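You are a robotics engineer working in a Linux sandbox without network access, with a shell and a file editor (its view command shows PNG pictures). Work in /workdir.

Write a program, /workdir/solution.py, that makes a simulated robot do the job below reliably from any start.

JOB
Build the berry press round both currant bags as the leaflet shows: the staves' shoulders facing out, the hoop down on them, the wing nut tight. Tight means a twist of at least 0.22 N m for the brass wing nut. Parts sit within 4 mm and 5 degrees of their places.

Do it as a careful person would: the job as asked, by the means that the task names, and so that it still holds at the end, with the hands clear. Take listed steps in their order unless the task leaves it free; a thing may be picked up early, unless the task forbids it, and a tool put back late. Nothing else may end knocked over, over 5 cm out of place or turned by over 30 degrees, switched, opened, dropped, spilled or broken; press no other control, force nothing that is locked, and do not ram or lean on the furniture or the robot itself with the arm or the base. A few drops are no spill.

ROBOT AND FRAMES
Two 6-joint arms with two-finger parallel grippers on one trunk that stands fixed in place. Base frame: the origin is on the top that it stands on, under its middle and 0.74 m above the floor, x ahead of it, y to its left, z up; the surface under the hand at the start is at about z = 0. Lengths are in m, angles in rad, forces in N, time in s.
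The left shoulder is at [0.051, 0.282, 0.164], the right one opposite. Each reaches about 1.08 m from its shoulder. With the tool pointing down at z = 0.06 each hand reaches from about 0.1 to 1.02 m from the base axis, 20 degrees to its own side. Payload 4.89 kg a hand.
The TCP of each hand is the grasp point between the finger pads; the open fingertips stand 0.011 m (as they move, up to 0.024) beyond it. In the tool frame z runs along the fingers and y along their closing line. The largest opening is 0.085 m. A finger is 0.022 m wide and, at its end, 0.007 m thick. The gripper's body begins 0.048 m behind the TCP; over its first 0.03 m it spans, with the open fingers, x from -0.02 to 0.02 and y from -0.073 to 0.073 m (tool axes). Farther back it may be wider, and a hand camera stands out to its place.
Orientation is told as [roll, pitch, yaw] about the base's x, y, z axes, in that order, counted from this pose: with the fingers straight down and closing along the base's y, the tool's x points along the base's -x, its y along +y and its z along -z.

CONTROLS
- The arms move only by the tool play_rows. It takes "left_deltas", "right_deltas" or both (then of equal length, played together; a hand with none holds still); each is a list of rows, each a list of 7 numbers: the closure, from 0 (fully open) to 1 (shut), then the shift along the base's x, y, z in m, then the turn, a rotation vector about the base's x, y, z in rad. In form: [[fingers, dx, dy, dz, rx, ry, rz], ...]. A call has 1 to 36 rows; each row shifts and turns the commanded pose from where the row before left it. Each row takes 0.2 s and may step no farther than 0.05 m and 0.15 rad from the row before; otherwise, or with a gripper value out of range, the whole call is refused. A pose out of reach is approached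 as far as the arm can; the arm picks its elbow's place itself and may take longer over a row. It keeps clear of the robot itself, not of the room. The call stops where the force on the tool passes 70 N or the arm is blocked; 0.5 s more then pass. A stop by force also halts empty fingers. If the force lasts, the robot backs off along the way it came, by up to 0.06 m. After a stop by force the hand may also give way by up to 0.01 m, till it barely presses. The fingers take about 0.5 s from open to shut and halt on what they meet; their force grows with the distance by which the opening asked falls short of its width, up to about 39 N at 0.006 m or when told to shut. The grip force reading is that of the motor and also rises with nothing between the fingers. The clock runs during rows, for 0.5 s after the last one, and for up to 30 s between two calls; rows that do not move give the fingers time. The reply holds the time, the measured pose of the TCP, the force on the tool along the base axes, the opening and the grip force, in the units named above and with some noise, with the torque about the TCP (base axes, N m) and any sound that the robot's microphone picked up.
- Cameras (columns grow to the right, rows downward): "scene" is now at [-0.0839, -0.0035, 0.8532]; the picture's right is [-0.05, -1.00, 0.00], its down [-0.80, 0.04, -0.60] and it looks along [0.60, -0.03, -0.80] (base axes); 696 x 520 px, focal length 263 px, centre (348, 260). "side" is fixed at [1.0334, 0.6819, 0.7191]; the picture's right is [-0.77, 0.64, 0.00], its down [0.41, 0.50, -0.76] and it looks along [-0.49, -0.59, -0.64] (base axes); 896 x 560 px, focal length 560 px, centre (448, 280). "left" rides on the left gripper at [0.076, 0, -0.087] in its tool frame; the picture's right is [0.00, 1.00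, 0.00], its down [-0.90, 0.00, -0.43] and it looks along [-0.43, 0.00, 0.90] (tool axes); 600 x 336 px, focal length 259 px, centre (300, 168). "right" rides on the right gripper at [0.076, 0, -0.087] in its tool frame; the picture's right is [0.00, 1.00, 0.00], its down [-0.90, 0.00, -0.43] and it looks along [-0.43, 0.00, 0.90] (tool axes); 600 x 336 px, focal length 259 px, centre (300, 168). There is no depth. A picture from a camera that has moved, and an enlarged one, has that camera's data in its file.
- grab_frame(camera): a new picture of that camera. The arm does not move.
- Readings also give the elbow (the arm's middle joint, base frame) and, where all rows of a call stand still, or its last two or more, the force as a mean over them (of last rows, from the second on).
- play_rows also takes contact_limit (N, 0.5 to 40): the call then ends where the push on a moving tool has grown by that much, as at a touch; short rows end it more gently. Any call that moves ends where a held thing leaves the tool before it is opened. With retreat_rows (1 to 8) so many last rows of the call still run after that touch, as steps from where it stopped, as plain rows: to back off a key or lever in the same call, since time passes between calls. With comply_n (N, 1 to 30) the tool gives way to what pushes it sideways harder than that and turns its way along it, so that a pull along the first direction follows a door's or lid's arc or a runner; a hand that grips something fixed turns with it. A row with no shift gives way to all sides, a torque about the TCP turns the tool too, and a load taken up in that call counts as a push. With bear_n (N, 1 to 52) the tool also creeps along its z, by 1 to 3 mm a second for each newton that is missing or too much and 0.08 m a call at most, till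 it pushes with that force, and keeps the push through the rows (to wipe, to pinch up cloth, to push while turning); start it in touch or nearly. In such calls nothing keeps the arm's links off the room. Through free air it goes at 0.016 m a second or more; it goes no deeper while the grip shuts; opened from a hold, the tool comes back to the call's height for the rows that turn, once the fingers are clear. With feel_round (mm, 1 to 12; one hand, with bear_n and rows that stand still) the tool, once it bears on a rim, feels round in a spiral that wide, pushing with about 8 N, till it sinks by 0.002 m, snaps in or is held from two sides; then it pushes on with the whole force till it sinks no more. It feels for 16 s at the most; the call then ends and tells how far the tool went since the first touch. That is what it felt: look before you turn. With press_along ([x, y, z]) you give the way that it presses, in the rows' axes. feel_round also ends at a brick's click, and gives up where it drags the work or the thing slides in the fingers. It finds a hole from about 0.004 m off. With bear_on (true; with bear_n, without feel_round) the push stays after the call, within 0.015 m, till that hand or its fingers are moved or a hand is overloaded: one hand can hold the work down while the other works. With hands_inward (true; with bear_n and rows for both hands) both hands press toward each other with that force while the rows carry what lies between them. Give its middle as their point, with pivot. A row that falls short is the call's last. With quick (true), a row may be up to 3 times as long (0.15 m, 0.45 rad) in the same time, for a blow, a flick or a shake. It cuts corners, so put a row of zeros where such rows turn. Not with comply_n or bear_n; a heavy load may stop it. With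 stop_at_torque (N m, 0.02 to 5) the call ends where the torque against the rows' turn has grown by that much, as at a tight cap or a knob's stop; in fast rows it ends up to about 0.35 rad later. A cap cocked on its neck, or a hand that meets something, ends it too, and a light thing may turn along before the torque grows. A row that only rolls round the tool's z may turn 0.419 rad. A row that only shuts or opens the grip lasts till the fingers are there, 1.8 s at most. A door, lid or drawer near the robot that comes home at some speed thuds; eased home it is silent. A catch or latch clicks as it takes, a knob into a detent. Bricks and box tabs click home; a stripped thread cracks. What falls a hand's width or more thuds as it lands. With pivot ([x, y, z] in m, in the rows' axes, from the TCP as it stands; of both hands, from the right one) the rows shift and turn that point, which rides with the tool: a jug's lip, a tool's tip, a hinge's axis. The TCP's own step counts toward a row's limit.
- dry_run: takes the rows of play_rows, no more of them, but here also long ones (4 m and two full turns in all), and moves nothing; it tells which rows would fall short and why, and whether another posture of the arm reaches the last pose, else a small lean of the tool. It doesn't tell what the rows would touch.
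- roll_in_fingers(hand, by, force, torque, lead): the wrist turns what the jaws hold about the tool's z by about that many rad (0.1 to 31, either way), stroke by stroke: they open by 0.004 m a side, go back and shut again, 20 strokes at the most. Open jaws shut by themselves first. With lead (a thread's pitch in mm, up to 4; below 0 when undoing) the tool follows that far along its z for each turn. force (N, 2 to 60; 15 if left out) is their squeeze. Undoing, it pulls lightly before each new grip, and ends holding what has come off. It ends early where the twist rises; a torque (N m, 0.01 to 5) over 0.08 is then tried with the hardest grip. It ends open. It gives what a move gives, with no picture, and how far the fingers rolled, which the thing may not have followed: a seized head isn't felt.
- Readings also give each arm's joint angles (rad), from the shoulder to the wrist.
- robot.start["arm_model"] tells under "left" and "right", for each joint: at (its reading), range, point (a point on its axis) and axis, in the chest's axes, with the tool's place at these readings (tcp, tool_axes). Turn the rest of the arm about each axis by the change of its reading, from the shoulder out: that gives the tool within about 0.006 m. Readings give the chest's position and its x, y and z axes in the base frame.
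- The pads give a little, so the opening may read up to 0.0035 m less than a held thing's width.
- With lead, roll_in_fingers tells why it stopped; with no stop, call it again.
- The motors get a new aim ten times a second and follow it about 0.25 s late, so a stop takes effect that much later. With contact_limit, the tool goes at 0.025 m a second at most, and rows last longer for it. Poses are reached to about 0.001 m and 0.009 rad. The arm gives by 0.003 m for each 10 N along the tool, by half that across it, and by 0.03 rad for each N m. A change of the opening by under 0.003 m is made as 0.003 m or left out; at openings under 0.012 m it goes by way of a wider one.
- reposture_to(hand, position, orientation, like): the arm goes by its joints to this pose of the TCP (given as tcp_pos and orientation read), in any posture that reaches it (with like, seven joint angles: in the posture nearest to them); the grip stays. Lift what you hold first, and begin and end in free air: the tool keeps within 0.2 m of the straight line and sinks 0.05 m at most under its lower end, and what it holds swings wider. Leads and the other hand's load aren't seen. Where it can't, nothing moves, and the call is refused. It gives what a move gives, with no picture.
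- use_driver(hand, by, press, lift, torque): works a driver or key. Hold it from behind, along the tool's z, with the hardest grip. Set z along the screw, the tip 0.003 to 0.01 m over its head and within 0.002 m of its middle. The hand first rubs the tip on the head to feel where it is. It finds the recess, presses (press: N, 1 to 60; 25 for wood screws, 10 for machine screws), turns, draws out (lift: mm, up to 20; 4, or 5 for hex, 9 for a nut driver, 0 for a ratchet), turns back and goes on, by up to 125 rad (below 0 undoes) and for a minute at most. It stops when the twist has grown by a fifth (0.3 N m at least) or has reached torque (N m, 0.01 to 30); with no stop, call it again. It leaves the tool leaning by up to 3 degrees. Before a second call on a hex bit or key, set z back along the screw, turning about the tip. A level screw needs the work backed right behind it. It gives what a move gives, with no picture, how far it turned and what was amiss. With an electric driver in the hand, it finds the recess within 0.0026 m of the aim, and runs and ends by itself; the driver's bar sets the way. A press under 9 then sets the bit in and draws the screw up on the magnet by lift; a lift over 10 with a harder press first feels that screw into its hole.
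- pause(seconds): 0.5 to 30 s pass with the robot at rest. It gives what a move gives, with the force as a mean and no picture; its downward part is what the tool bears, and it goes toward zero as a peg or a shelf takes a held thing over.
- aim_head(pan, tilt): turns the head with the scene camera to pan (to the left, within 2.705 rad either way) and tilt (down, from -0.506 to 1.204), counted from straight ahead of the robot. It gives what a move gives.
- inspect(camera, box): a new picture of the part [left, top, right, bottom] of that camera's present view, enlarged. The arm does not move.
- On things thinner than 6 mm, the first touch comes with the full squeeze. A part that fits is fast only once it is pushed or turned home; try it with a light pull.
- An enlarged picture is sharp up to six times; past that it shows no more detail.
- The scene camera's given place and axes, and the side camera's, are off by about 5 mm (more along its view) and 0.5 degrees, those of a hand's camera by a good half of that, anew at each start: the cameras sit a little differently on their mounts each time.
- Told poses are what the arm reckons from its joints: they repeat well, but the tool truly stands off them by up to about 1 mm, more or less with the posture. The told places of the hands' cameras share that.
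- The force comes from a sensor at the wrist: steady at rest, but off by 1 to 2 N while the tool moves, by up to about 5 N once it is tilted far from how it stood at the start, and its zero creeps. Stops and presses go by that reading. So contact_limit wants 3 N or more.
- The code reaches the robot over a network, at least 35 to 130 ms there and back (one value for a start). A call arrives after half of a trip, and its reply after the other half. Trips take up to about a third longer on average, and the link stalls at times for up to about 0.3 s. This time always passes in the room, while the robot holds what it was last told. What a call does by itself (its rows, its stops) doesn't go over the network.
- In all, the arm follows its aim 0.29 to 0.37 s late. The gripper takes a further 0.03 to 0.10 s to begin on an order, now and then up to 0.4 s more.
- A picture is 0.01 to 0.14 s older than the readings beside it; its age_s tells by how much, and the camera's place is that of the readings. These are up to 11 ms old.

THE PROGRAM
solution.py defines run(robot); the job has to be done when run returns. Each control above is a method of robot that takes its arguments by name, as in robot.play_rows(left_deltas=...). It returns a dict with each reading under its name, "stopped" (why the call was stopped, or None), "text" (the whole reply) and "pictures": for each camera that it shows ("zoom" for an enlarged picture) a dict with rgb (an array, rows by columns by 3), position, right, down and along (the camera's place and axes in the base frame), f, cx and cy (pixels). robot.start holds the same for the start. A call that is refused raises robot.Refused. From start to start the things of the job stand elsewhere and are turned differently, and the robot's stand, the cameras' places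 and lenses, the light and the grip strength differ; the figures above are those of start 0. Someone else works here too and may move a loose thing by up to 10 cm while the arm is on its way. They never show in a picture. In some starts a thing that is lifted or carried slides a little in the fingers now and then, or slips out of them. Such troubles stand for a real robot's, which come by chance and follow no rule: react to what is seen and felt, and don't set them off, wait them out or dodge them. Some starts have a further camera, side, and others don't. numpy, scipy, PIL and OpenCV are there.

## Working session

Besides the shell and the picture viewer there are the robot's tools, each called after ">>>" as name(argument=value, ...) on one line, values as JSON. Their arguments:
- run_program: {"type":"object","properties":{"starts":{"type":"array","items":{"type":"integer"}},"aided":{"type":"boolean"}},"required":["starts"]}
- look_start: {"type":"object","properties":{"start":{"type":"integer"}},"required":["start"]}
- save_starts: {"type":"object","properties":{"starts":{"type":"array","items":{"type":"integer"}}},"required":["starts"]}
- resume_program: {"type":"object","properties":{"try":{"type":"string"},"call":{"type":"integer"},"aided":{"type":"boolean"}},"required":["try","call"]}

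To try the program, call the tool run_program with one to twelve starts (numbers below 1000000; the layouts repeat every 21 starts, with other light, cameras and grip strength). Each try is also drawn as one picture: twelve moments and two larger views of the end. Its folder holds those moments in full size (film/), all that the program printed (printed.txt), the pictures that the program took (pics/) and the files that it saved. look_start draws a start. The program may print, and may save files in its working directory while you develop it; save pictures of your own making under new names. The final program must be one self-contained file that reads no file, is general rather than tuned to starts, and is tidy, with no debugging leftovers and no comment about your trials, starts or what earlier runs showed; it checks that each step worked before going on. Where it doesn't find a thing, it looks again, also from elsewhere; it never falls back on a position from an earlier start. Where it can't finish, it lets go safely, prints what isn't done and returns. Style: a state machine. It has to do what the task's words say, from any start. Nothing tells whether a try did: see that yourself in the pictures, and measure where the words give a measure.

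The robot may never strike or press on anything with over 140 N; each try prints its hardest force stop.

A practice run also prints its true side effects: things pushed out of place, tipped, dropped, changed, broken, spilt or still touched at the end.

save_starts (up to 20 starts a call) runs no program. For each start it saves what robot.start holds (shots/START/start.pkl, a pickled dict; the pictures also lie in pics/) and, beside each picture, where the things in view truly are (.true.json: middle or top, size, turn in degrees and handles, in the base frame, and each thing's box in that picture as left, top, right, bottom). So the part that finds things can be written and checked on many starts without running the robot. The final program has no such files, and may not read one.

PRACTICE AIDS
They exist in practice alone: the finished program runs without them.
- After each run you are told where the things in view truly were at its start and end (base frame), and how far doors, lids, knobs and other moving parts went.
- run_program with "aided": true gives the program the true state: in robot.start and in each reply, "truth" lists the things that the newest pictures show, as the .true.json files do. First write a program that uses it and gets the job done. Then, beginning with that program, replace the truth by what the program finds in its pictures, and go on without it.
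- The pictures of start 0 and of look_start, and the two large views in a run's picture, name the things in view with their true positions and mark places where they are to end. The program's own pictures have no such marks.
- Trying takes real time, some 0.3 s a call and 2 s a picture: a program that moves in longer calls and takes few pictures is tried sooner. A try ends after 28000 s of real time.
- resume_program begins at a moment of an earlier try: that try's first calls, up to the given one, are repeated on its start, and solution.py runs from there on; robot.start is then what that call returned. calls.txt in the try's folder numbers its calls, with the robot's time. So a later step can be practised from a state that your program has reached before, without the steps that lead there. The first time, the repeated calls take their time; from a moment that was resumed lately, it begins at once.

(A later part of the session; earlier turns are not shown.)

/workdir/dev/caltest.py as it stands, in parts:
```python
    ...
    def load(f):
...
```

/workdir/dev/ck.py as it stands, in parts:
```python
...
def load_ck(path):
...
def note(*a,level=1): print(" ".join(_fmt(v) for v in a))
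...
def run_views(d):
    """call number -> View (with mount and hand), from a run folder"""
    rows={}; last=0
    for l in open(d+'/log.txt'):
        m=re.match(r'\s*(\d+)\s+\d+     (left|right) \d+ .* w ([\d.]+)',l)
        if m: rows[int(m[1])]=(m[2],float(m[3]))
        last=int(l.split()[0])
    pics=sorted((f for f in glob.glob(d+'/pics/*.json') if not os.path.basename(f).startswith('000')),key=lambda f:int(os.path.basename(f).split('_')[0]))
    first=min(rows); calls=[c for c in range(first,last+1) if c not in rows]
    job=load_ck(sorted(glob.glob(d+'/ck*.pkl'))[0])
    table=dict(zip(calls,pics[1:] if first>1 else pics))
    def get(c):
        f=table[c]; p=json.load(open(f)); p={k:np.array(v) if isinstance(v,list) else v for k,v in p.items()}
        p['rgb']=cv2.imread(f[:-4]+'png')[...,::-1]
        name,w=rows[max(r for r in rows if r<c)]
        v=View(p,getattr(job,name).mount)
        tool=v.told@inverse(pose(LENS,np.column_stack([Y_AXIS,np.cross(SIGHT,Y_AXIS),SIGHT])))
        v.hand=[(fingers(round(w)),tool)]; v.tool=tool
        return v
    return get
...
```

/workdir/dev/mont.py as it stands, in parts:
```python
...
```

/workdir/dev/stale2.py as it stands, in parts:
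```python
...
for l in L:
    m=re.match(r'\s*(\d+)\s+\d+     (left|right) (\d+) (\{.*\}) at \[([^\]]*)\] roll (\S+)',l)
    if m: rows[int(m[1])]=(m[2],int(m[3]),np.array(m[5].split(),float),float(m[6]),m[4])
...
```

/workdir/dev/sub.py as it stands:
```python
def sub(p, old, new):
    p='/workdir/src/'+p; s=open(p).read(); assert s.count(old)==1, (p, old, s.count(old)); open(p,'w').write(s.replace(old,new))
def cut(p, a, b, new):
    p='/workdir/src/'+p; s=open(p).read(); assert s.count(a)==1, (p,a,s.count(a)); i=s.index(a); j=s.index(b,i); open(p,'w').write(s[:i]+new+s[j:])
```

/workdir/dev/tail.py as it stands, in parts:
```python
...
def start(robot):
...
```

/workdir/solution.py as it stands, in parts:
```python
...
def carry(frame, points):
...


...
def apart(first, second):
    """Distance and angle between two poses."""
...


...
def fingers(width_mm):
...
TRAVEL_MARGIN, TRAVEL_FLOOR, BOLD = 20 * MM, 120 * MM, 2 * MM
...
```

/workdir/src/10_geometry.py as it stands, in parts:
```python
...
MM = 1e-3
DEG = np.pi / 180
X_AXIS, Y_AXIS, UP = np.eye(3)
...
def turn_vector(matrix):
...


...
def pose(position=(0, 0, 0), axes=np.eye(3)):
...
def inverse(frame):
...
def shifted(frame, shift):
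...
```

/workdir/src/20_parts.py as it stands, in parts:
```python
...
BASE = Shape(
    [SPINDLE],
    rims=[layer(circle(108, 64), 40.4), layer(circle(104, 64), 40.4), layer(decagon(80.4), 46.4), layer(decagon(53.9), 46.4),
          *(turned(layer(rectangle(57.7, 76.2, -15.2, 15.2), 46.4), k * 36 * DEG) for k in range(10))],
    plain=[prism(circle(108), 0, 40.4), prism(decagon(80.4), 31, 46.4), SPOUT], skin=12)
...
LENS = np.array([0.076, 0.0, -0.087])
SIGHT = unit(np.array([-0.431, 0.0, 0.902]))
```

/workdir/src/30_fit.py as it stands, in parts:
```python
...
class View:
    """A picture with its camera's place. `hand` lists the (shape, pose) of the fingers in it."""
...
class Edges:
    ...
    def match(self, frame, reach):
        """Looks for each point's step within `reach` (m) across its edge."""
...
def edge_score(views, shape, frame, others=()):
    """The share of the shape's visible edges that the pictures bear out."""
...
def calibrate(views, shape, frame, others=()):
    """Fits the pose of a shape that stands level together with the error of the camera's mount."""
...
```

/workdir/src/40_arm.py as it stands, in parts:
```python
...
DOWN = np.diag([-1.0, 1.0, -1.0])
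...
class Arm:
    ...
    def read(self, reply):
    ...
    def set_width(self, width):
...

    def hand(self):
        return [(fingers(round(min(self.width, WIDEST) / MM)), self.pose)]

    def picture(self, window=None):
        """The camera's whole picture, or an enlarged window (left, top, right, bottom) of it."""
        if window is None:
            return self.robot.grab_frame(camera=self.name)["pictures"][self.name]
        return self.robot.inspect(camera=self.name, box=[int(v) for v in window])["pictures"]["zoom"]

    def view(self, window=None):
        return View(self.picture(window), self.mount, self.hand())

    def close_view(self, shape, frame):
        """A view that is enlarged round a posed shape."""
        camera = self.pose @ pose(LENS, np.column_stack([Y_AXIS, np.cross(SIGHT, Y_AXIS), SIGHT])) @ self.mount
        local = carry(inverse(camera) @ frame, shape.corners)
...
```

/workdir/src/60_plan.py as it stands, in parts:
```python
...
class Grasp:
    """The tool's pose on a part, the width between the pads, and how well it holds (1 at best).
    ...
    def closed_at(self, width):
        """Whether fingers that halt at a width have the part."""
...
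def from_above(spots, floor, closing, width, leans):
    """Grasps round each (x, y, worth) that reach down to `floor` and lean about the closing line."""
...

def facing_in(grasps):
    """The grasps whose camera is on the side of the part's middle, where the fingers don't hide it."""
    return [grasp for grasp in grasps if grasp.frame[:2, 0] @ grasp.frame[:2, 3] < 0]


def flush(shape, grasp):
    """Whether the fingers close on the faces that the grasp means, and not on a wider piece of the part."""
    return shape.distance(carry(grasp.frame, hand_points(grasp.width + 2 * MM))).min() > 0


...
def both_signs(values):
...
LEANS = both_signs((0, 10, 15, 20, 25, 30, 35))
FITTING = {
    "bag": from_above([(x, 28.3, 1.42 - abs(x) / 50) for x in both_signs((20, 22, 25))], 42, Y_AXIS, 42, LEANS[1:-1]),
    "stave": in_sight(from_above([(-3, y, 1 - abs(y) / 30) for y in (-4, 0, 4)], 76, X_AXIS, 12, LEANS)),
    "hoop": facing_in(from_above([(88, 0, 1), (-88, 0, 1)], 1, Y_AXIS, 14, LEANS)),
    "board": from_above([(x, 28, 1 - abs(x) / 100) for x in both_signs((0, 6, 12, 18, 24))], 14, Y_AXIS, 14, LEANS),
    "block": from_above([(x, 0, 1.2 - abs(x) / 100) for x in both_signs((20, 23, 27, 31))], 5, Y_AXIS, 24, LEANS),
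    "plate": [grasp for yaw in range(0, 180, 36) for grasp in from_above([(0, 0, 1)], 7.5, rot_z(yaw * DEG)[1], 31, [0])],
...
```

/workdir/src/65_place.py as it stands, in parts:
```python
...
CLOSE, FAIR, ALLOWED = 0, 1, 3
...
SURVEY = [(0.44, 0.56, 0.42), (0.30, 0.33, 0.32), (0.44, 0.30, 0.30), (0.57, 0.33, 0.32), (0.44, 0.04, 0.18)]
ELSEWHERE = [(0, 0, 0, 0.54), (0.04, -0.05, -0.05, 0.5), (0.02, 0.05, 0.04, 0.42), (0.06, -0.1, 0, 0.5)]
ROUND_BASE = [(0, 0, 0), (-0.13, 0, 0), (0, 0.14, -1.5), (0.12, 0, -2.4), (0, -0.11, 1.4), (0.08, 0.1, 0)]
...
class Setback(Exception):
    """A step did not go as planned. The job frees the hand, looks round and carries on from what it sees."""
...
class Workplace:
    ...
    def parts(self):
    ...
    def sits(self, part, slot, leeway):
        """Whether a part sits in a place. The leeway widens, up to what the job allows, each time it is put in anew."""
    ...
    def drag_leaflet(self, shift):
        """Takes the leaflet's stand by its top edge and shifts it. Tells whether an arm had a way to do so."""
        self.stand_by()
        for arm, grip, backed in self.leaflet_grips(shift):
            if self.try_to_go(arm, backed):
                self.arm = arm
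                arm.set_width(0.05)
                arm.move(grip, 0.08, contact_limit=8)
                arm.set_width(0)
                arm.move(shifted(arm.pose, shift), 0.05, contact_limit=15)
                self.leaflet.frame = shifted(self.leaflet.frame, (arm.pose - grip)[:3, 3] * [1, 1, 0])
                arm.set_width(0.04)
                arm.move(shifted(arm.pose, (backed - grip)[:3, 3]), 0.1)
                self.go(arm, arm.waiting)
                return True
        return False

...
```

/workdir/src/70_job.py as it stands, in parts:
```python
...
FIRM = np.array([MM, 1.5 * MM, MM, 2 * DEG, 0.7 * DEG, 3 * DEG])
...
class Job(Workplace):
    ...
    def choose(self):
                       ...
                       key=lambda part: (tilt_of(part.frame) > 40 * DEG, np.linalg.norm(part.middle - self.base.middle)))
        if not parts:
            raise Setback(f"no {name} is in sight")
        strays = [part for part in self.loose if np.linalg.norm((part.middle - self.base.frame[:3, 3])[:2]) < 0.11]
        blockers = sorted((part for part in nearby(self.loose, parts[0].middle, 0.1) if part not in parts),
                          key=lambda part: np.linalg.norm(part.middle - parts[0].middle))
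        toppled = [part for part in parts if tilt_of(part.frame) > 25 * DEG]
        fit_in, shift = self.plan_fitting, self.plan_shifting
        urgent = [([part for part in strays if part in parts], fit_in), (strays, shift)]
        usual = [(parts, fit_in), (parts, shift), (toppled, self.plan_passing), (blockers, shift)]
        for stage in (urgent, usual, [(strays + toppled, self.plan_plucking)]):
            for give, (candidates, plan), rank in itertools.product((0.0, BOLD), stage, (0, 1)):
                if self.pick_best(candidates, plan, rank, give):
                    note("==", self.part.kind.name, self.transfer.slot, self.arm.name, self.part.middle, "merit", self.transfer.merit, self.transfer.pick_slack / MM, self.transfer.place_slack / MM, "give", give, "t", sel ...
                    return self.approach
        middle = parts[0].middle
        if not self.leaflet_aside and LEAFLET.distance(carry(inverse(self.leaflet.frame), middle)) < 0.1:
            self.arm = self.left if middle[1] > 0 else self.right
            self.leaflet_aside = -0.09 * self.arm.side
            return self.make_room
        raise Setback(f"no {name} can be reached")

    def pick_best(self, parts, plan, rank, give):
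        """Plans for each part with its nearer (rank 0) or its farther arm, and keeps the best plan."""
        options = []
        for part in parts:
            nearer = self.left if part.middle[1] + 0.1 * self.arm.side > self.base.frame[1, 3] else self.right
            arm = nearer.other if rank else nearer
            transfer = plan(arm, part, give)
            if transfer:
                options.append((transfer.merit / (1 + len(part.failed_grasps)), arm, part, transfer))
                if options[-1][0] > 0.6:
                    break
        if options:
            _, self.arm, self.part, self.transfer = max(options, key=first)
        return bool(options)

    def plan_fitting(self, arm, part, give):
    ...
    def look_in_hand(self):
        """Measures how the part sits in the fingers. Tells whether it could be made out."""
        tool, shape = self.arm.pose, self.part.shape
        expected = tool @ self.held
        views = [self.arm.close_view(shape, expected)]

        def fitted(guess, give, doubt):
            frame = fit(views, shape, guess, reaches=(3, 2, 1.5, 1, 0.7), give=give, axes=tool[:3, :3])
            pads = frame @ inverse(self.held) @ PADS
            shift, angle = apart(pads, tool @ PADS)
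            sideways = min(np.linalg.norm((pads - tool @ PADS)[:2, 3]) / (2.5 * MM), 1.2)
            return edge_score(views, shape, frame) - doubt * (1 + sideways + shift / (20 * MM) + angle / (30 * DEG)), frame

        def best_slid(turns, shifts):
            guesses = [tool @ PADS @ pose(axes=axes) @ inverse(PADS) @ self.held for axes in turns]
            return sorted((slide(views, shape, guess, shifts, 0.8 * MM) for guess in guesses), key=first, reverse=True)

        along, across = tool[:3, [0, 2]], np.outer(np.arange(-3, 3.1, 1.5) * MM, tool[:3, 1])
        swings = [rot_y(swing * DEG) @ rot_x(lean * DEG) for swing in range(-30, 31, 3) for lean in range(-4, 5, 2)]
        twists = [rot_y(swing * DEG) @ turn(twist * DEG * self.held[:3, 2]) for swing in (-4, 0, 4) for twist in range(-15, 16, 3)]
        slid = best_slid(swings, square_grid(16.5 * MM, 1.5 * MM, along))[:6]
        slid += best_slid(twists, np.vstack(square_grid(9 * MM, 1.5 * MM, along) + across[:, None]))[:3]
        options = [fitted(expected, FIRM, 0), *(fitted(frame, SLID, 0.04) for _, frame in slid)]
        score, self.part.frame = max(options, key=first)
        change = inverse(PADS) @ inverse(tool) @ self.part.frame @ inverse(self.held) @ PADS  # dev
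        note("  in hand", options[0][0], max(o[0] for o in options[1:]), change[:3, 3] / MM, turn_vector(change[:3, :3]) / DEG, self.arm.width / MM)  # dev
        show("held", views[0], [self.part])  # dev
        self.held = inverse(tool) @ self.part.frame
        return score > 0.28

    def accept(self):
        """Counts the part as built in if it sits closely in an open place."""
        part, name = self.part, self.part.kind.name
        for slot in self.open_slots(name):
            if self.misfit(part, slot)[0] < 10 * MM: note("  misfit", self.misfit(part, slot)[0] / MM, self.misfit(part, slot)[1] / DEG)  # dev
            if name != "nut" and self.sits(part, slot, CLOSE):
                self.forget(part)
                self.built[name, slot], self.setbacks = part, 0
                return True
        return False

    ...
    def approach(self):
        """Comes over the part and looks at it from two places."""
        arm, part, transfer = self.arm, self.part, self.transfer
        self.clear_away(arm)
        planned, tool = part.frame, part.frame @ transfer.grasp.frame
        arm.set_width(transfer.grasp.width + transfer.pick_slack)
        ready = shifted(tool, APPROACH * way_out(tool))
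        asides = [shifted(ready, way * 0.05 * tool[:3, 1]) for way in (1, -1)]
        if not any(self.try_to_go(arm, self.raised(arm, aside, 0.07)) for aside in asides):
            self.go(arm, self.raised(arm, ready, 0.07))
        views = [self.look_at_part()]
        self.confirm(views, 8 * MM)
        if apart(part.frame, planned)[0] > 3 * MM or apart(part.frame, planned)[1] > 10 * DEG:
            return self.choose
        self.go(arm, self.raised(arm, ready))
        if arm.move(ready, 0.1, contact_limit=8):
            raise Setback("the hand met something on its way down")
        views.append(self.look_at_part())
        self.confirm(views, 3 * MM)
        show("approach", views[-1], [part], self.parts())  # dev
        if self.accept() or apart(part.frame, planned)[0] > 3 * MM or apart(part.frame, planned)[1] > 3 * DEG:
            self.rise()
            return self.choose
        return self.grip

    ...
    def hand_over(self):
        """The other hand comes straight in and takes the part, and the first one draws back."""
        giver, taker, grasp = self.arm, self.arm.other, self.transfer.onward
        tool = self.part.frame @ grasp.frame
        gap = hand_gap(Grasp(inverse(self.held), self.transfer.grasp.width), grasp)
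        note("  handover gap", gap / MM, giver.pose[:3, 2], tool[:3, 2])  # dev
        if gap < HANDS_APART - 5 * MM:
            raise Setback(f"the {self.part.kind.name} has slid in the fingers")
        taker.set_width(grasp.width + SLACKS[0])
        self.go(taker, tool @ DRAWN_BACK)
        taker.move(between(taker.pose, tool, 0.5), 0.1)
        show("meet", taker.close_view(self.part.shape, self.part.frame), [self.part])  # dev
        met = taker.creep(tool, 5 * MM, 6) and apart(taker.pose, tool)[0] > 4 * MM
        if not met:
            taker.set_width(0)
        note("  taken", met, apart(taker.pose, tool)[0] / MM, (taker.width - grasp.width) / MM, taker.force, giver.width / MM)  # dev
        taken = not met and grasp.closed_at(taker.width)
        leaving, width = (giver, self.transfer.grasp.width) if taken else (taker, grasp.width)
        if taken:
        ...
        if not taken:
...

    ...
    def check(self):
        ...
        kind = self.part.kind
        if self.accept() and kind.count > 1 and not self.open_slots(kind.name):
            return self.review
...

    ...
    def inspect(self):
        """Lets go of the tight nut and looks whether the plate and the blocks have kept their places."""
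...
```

```bash
cd /workdir && python - <<'EOF'
exec(open('/workdir/dev/ck.py').read())
for s in range(0,12):
    st=pickle.load(open(f'/workdir/shots/{s}/start.pkl','rb')); line=f'{s:2d}'
    for n in ('left','right'):
        tool=pose(st[n+'_tcp_pos'],Rotation.from_euler('xyz',st[n+'_orientation']).as_matrix()@DOWN)
        v=View(st['pictures'][n]); m=inverse(tool)@v.told
        nom=pose(LENS,np.column_stack([Y_AXIS,np.cross(SIGHT,Y_AXIS),SIGHT]))
        line+=f' {n} {np.round((m-nom)[:3,3]/MM,1)} {np.round(turn_vector(m[:3,:3]@nom[:3,:3].T)/DEG,2)}'
    print(line)
EOF
```

```text
 0 left [ 0.4  1.1 -0.2] [-0.08  0.01  0.01] right [ 0.  -0.1 -0.3] [-0.07  0.05  0.03]
 1 left [ 0.5 -1.2 -0.7] [ 0.01  0.15 -0.02] right [ 0.6 -0.1 -0.6] [-0.07  0.13  0.09]
 2 left [-1.  -0.6 -0.3] [-0.06 -0.07  0.05] right [ 0.3 -0.3 -0.6] [-0.03 -0.04  0.01]
 3 left [-0.5 -0.9 -0.3] [-0.01  0.06  0.04] right [ 0.6 -0.1 -0.7] [ 0.02  0.1  -0.01]
 4 left [ 1.4 -0.8 -0.5] [ 0.   -0.08  0.03] right [ 0.1  0.1 -0.8] [-0.03 -0.05  0.03]
 5 left [ 0.2 -1.  -0.3] [0.03 0.1  0.  ] right [ 0.3  0.2 -0.6] [ 0.02  0.08 -0.01]
 6 left [ 1.1 -1.  -0.1] [ 0.01  0.08 -0.03] right [ 0.2 -0.1 -0.5] [ 0.03  0.03 -0.03]
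 7 left [-0.7 -1.2 -0.5] [0.   0.07 0.02] right [ 0.3 -0.2 -0.4] [-0.02  0.12  0.01]
 8 left [-0.5  1.1 -0.6] [-0.03  0.13 -0.02] right [ 0.3  0.2 -0.9] [-0.09  0.16 -0.03]
 9 left [ 1.4 -0.5 -0.2] [0.14 0.03 0.  ] right [ 0.9  0.2 -0.5] [ 0.07 -0.01 -0.06]
10 left [ 1.4 -0.1 -0.1] [-0.15  0.06  0.01] right [ 0.2  0.4 -0.5] [-0.08  0.12 -0.05]
11 left [ 1.9 -0.1  0. ] [-0.11  0.03 -0.11] right [ 0.8  0.1 -0.4] [-0.02 -0.04 -0.11]
```

```bash
cd /workdir && cat > dev/rebase.py <<'EOF'
exec(open('/workdir/dev/ck.py').read())
for d in sys.argv[1:]:
    L=open(d+'/log.txt').read().split('\n'); get=run_views(d); job=load_ck(sorted(glob.glob(d+'/ck*.pkl'))[0])
    rows={}
    for l in L:
        m=re.match(r'\s*(\d+)\s+\d+     (left|right) (\d+) (\{.*\}) at \[([^\]]*)\]',l)
        if m: rows[int(m[1])]=np.array(m[5].split(),float)*MM
    res={}
    for l in L:
        if ' mount ' in l and 'at [' not in l:
            c=int(l.split()[0]); arm=l.split()[3]; n=int(l.split()[4])
            calls=[c-2*k for k in range(n)][::-1]
            for mode in (0,1):
                views=[get(k) for k in calls]
                if mode:
                    for k,v in zip(calls,views):
                        v.told=shifted(v.told,rows[k-1]-v.tool[:3,3])
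                fr,m=calibrate(views,BASE,job.base.frame)
                res[arm,mode]=fr[:2,3]/MM,edge_score(views,BASE,fr),m
    print(d[-7:],*(f"| mode {k}: L-R {np.round(res['left',k][0]-res['right',k][0],1)} scoreL {res['left',k][1]:.3f} scoreR {res['right',k][1]:.3f} R {np.round(res['right',k][0],1)}" for k in (0,1)),flush=True)
EOF
python dev/rebase.py runs/035_start* runs/034_start*
```

```text
start57 | mode 0: L-R [-0.5  0.3] scoreL 0.913 scoreR 0.932 R [448.8  -5.6] | mode 1: L-R [-0.  0.] scoreL 0.908 scoreR 0.907 R [449.2  -5.8]
start58 | mode 0: L-R [ 1.8 -0.3] scoreL 0.872 scoreR 0.916 R [461.1 -17.8] | mode 1: L-R [ 0.8 -0.6] scoreL 0.857 scoreR 0.898 R [461.  -17.8]
start59 | mode 0: L-R [1.  0.9] scoreL 0.923 scoreR 0.915 R [461.6 100.6] | mode 1: L-R [ 0.5 -0.1] scoreL 0.922 scoreR 0.913 R [461.6 100.5]
start60 | mode 0: L-R [-0.2  1.1] scoreL 0.865 scoreR 0.923 R [441.5 -67.8] | mode 1: L-R [-0.3 -0.2] scoreL 0.861 scoreR 0.910 R [441.4 -67.6]
start61 | mode 0: L-R [ 1.1 -1.1] scoreL 0.830 scoreR 0.956 R [442.   35.9] | mode 1: L-R [ 0.4 -0. ] scoreL 0.827 scoreR 0.949 R [442.2  36. ]
start63 | mode 0: L-R [ 0.3 -0.9] scoreL 0.918 scoreR 0.891 R [468.6 -12.1] | mode 1: L-R [-0.6 -0.3] scoreL 0.916 scoreR 0.874 R [469. -12.]
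start64 | mode 0: L-R [2.3 0.8] scoreL 0.790 scoreR 0.912 R [440.9 -58.1] | mode 1: L-R [1. 0.] scoreL 0.793 scoreR 0.894 R [441.  -58.1]
start49 | mode 0: L-R [-0.3  0.9] scoreL 0.844 scoreR 0.959 R [456.4  89.4] | mode 1: L-R [-0.4  0. ] scoreL 0.824 scoreR 0.960 R [456.3  89.3]
start50 | mode 0: L-R [ 1.3 -1. ] scoreL 0.878 scoreR 0.926 R [470.5 -54. ] | mode 1: L-R [ 0.5 -0.4] scoreL 0.871 scoreR 0.918 R [470.8 -54. ]
start51 | mode 0: L-R [-1.3 -0.1] scoreL 0.910 scoreR 0.928 R [ 462.1 -100.7] | mode 1: L-R [-0.2  0.4] scoreL 0.906 scoreR 0.935 R [ 462.2 -100.7]
start52 | mode 0: L-R [-0.8  1. ] scoreL 0.932 scoreR 0.933 R [ 467.7 -121.5] | mode 1: L-R [-0.4  0.2] scoreL 0.922 scoreR 0.924 R [ 467.9 -121.6]
start53 | mode 0: L-R [1.2 0.5] scoreL 0.899 scoreR 0.902 R [462.4 -99.9] | mode 1: L-R [-0.2  0.5] scoreL 0.882 scoreR 0.896 R [ 462.5 -100. ]
start54 | mode 0: L-R [-1.3  0.7] scoreL 0.900 scoreR 0.857 R [461.9   0.5] | mode 1: L-R [-0.3  0. ] scoreL 0.909 scoreR 0.851 R [462.1   0.2]
start55 | mode 0: L-R [ 0.7 -1.9] scoreL 0.932 scoreR 0.906 R [460.9 100.2] | mode 1: L-R [-0.  -0.9] scoreL 0.915 scoreR 0.901 R [461.2 100.2]
```

```bash
cd /workdir && cp solution.py dev/solution_035.py && python - <<'EOF'
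exec(open('dev/sub.py').read())
sub('65_place.py','(0.06, -0.1, 0, 0.5)]','(0.01, -0.07, 0.02, 0.56)]')
# camera place reckoned from the tool
cut('40_arm.py','    def picture(self, window=None):','    def view(self','''    def picture(self, window=None):
        """The camera's whole picture, or an enlarged window (left, top, right, bottom) of it.

        Its place is reckoned from the tool's reading, so that what it shows and where the fingers go agree.
        """
        if window is None:
            self.read(self.robot.grab_frame(camera=self.name))
        else:
            self.read(self.robot.inspect(camera=self.name, box=[int(v) for v in window]))
        return dict(self.reply["pictures"][self.name if window is None else "zoom"], position=carry(self.pose, LENS))

''')
sub('40_arm.py','''    def hand(self):
''','''    def close_on(self, grasp):
        """Shuts the fingers and tells whether they have the part. Wide ones reach out as they shut, so they stop short if not."""
        if grasp.width > 0.035:
            self.set_width(grasp.width - grasp.play - 2 * MM)
            if not grasp.closed_at(self.width):
                return False
        self.set_width(0)
        return grasp.closed_at(self.width)

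    def hand(self):
''')
sub('70_job.py','''        arm.set_width(0)
        note("  gripped", (arm.width - grasp.width) / MM, arm.squeeze, arm.force)  # dev
        if not grasp.closed_at(arm.width):
            raise Setback(f"the fingers did not close on the {part.kind.name}")
''','''        if not arm.close_on(grasp):
            raise Setback(f"the fingers did not close on the {part.kind.name}")
        note("  gripped", (arm.width - grasp.width) / MM, arm.squeeze, arm.force)  # dev
''')
sub('70_job.py','''        if not met:
            taker.set_width(0)
        note("  taken", met, apart(taker.pose, tool)[0] / MM, (taker.width - grasp.width) / MM, taker.force, giver.width / MM)  # dev
        taken = not met and grasp.closed_at(taker.width)
''','''        taken = not met and taker.close_on(grasp)
        note("  taken", met, apart(taker.pose, tool)[0] / MM, (taker.width - grasp.width) / MM, taker.force, giver.width / MM)  # dev
''')
sub('70_job.py','''        arm.set_width(0)
        if not FITTING["nut"][0].closed_at(arm.width):
''','''        if not arm.close_on(FITTING["nut"][0]):
''')
sub('70_job.py','''        tool, shape = self.arm.pose, self.part.shape
        expected = tool @ self.held
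        views = [self.arm.close_view(shape, expected)]
''','''        shape = self.part.shape
        views = [self.arm.close_view(shape, self.arm.pose @ self.held)]
        tool = self.arm.pose
''')
sub('70_job.py','fitted(expected, FIRM, 0)','fitted(tool @ self.held, FIRM, 0)')
# blocks: camera over the middle
cut('60_plan.py','def facing_in(grasps):','def flush','''def facing_in(grasps, others=0.0):
    """Prefers the grasps whose camera is on the side of the part's middle, from where it sees the whole part."""
    shares = [1 if grasp.frame[:2, 0] @ grasp.frame[:2, 3] < 0 else others for grasp in grasps]
    return [Grasp(grasp.frame, grasp.width, grasp.worth * share) for grasp, share in zip(grasps, shares) if share]


''')
sub('60_plan.py','''from_above([(x, 0, 1.2 - abs(x) / 100) for x in both_signs((20, 23, 27, 31))], 5, Y_AXIS, 24, LEANS),''','''facing_in(from_above([(x, 0, 1.2 - abs(x) / 100) for x in both_signs((20, 23, 27, 31))], 5, Y_AXIS, 24, LEANS), 0.3),''')
# choose
cut('70_job.py','''        urgent = [([part for part in strays''','''        middle = parts[0].middle
''','''        inside = [part for part in strays if part in parts]
        if self.plan_any((inside, fit_in)):
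            return self.approach
        if any(self.accept(part, ALLOWED) for part in inside):
            return self.choose
        if (self.plan_any((strays, shift))
                or self.plan_any((parts, fit_in), (parts, shift), (toppled, self.plan_passing), (blockers, shift))
                or self.plan_any((strays + toppled, self.plan_plucking))):
            return self.approach
''')
sub('70_job.py','''    def pick_best(self, parts, plan, rank, give):
''','''    def plan_any(self, *ways):
        """Takes the first of the ways, given as (parts, planner), that has a plan, and a bold plan only if none has."""
        return any(self.pick_best(*way, rank, give) for give, way, rank in itertools.product((0.0, BOLD), ways, (0, 1)))

    def pick_best(self, parts, plan, rank, give):
''')
sub('70_job.py','''            _, self.arm, self.part, self.transfer = max(options, key=first)
''','''            _, self.arm, self.part, self.transfer = max(options, key=first)
            note("==", self.part.kind.name, self.transfer.slot, self.arm.name, self.part.middle, "merit", self.transfer.merit, self.transfer.pick_slack / MM, self.transfer.place_slack / MM, "give", give, "t", self.arm.reply["clock"])  # dev
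''')
sub('70_job.py','''    def accept(self):
        """Counts the part as built in if it sits closely in an open place."""
        part, name = self.part, self.part.kind.name
''','''    def accept(self, part, leeway=CLOSE):
        """Counts a part as built in if it sits in an open place."""
        name = part.kind.name
''')
sub('70_job.py','self.sits(part, slot, CLOSE)','self.sits(part, slot, leeway)')
sub('70_job.py','''        if self.accept() or apart(part.frame, planned)[0] > 3 * MM or apart(part.frame, planned)[1] > 3 * DEG:
''','''        shift, angle = apart(part.frame, planned)
        if shift > 3 * MM or angle > 3 * DEG or not part.placings and self.accept(part):
''')
sub('70_job.py','if self.accept() and kind','if self.accept(self.part) and kind')
sub('../dev/ck.py',"rows[int(m[1])]=(m[2],float(m[3]))","rows[int(m[1])]=(m[2],float(m[3])); ats[int(m[1])]=np.array(re.search(r'at \\[([^\\]]*)\\]',l)[1].split(),float)*MM")
sub('../dev/ck.py',"rows={}; last=0","rows={}; last=0; ats={}")
sub('../dev/ck.py',"        v.hand=[(fingers(round(w)),tool)]; v.tool=tool\n","""        if int(os.path.basename(d.rstrip('/'))[:3])>=36:
            sh=ats[max(r for r in rows if r<c)]-tool[:3,3]; tool=shifted(tool,sh); v.told=shifted(v.told,sh); v.camera=v.told@getattr(job,name).mount
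        v.hand=[(fingers(round(w)),tool)]; v.tool=tool
""")
EOF
./build.sh && python dev/names.py; sed -n '/    def choose/,/def plan_any/p' src/70_job.py
```

```text
2458 solution.py
unused globals ['SHOWN', 'flush', 'json', 'run']
unused attrs ['__getattr__', 'persistent_id', 'persistent_load']
unknown attrs ['FULL', '__dict__']
    def choose(self):
        """Takes the next step of the leaflet and picks a part, an arm and a grasp for it."""
        checkpoint(self)  # dev
        name = next((name for name in KINDS if self.open_slots(name)), None)
        if self.tight or self.trouble:
            return self.tidy
        if name is None:
            return self.return_to_nut
        self.transfers += 1
        if self.transfers > MOST_TRANSFERS:
            raise Stuck(f"the {name} does not go to its place")
        parts = sorted((part for part in self.loose if part.kind.name == name),
                       key=lambda part: (tilt_of(part.frame) > 40 * DEG, np.linalg.norm(part.middle - self.base.middle)))
        if not parts:
            raise Setback(f"no {name} is in sight")
        strays = [part for part in self.loose if np.linalg.norm((part.middle - self.base.frame[:3, 3])[:2]) < 0.11]
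        blockers = sorted((part for part in nearby(self.loose, parts[0].middle, 0.1) if part not in parts),
                          key=lambda part: np.linalg.norm(part.middle - parts[0].middle))
        toppled = [part for part in parts if tilt_of(part.frame) > 25 * DEG]
        fit_in, shift = self.plan_fitting, self.plan_shifting
        inside = [part for part in strays if part in parts]
        if self.plan_any((inside, fit_in)):
            return self.approach
        if any(self.accept(part, ALLOWED) for part in inside):
            return self.choose
        if (self.plan_any((strays, shift))
                or self.plan_any((parts, fit_in), (parts, shift), (toppled, self.plan_passing), (blockers, shift))
                or self.plan_any((strays + toppled, self.plan_plucking))):
            return self.approach
        middle = parts[0].middle
        if not self.leaflet_aside and LEAFLET.distance(carry(inverse(self.leaflet.frame), middle)) < 0.1:
            self.arm = self.left if middle[1] > 0 else self.right
            self.leaflet_aside = -0.09 * self.arm.side
            return self.make_room
        raise Setback(f"no {name} can be reached")

    def plan_any(self, *ways):
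```

```bash
cd /workdir && grep -n "flush" src/*.py; cat dev/names.py | head -20; cat dev/resume.txt; df -h . | tail -1
```

```text
src/60_plan.py:60:def flush(shape, grasp):
src/60_plan.py:111:SHIFTING = {name: [grasp for grasp in grasps if flush(KINDS[name].shape, grasp)] for name, grasps in SHIFTING.items()}
import ast, builtins, sys, symtable
src=open('/workdir/solution.py').read(); top=symtable.symtable(src,'s','exec')
known={s.get_name() for s in top.get_symbols() if s.is_assigned() or s.is_imported() or s.is_namespace()}|set(dir(builtins))
used=set()
def walk(t):
    for s in t.get_symbols():
        if s.is_referenced() and (s.is_global() or t is top):
            used.add(s.get_name())
            if s.get_name() not in known: print('undefined',s.get_name(),'in',t.get_name())
    for c in t.get_children(): walk(c)
walk(top)
print('unused globals',sorted(known-used-set(dir(builtins))))
tree=ast.parse(src)
attrs={n.attr for n in ast.walk(tree) if isinstance(n,ast.Attribute) and isinstance(n.ctx,ast.Load)}
stored={n.attr for n in ast.walk(tree) if isinstance(n,ast.Attribute) and isinstance(n.ctx,ast.Store)}
meths={f.name for c in ast.walk(tree) if isinstance(c,ast.ClassDef) for f in c.body if isinstance(f,ast.FunctionDef)}
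print('unused attrs',sorted((stored|meths)-attrs-{'__init__'}))
selfs={n.attr for n in ast.walk(tree) if isinstance(n,ast.Attribute) and isinstance(n.value,ast.Name) and n.value.id in('self','arm','part','transfer','job')}
print('unknown attrs',sorted(selfs-stored-meths))
/dev/vda        252G  9.0G   73G  12% /
```

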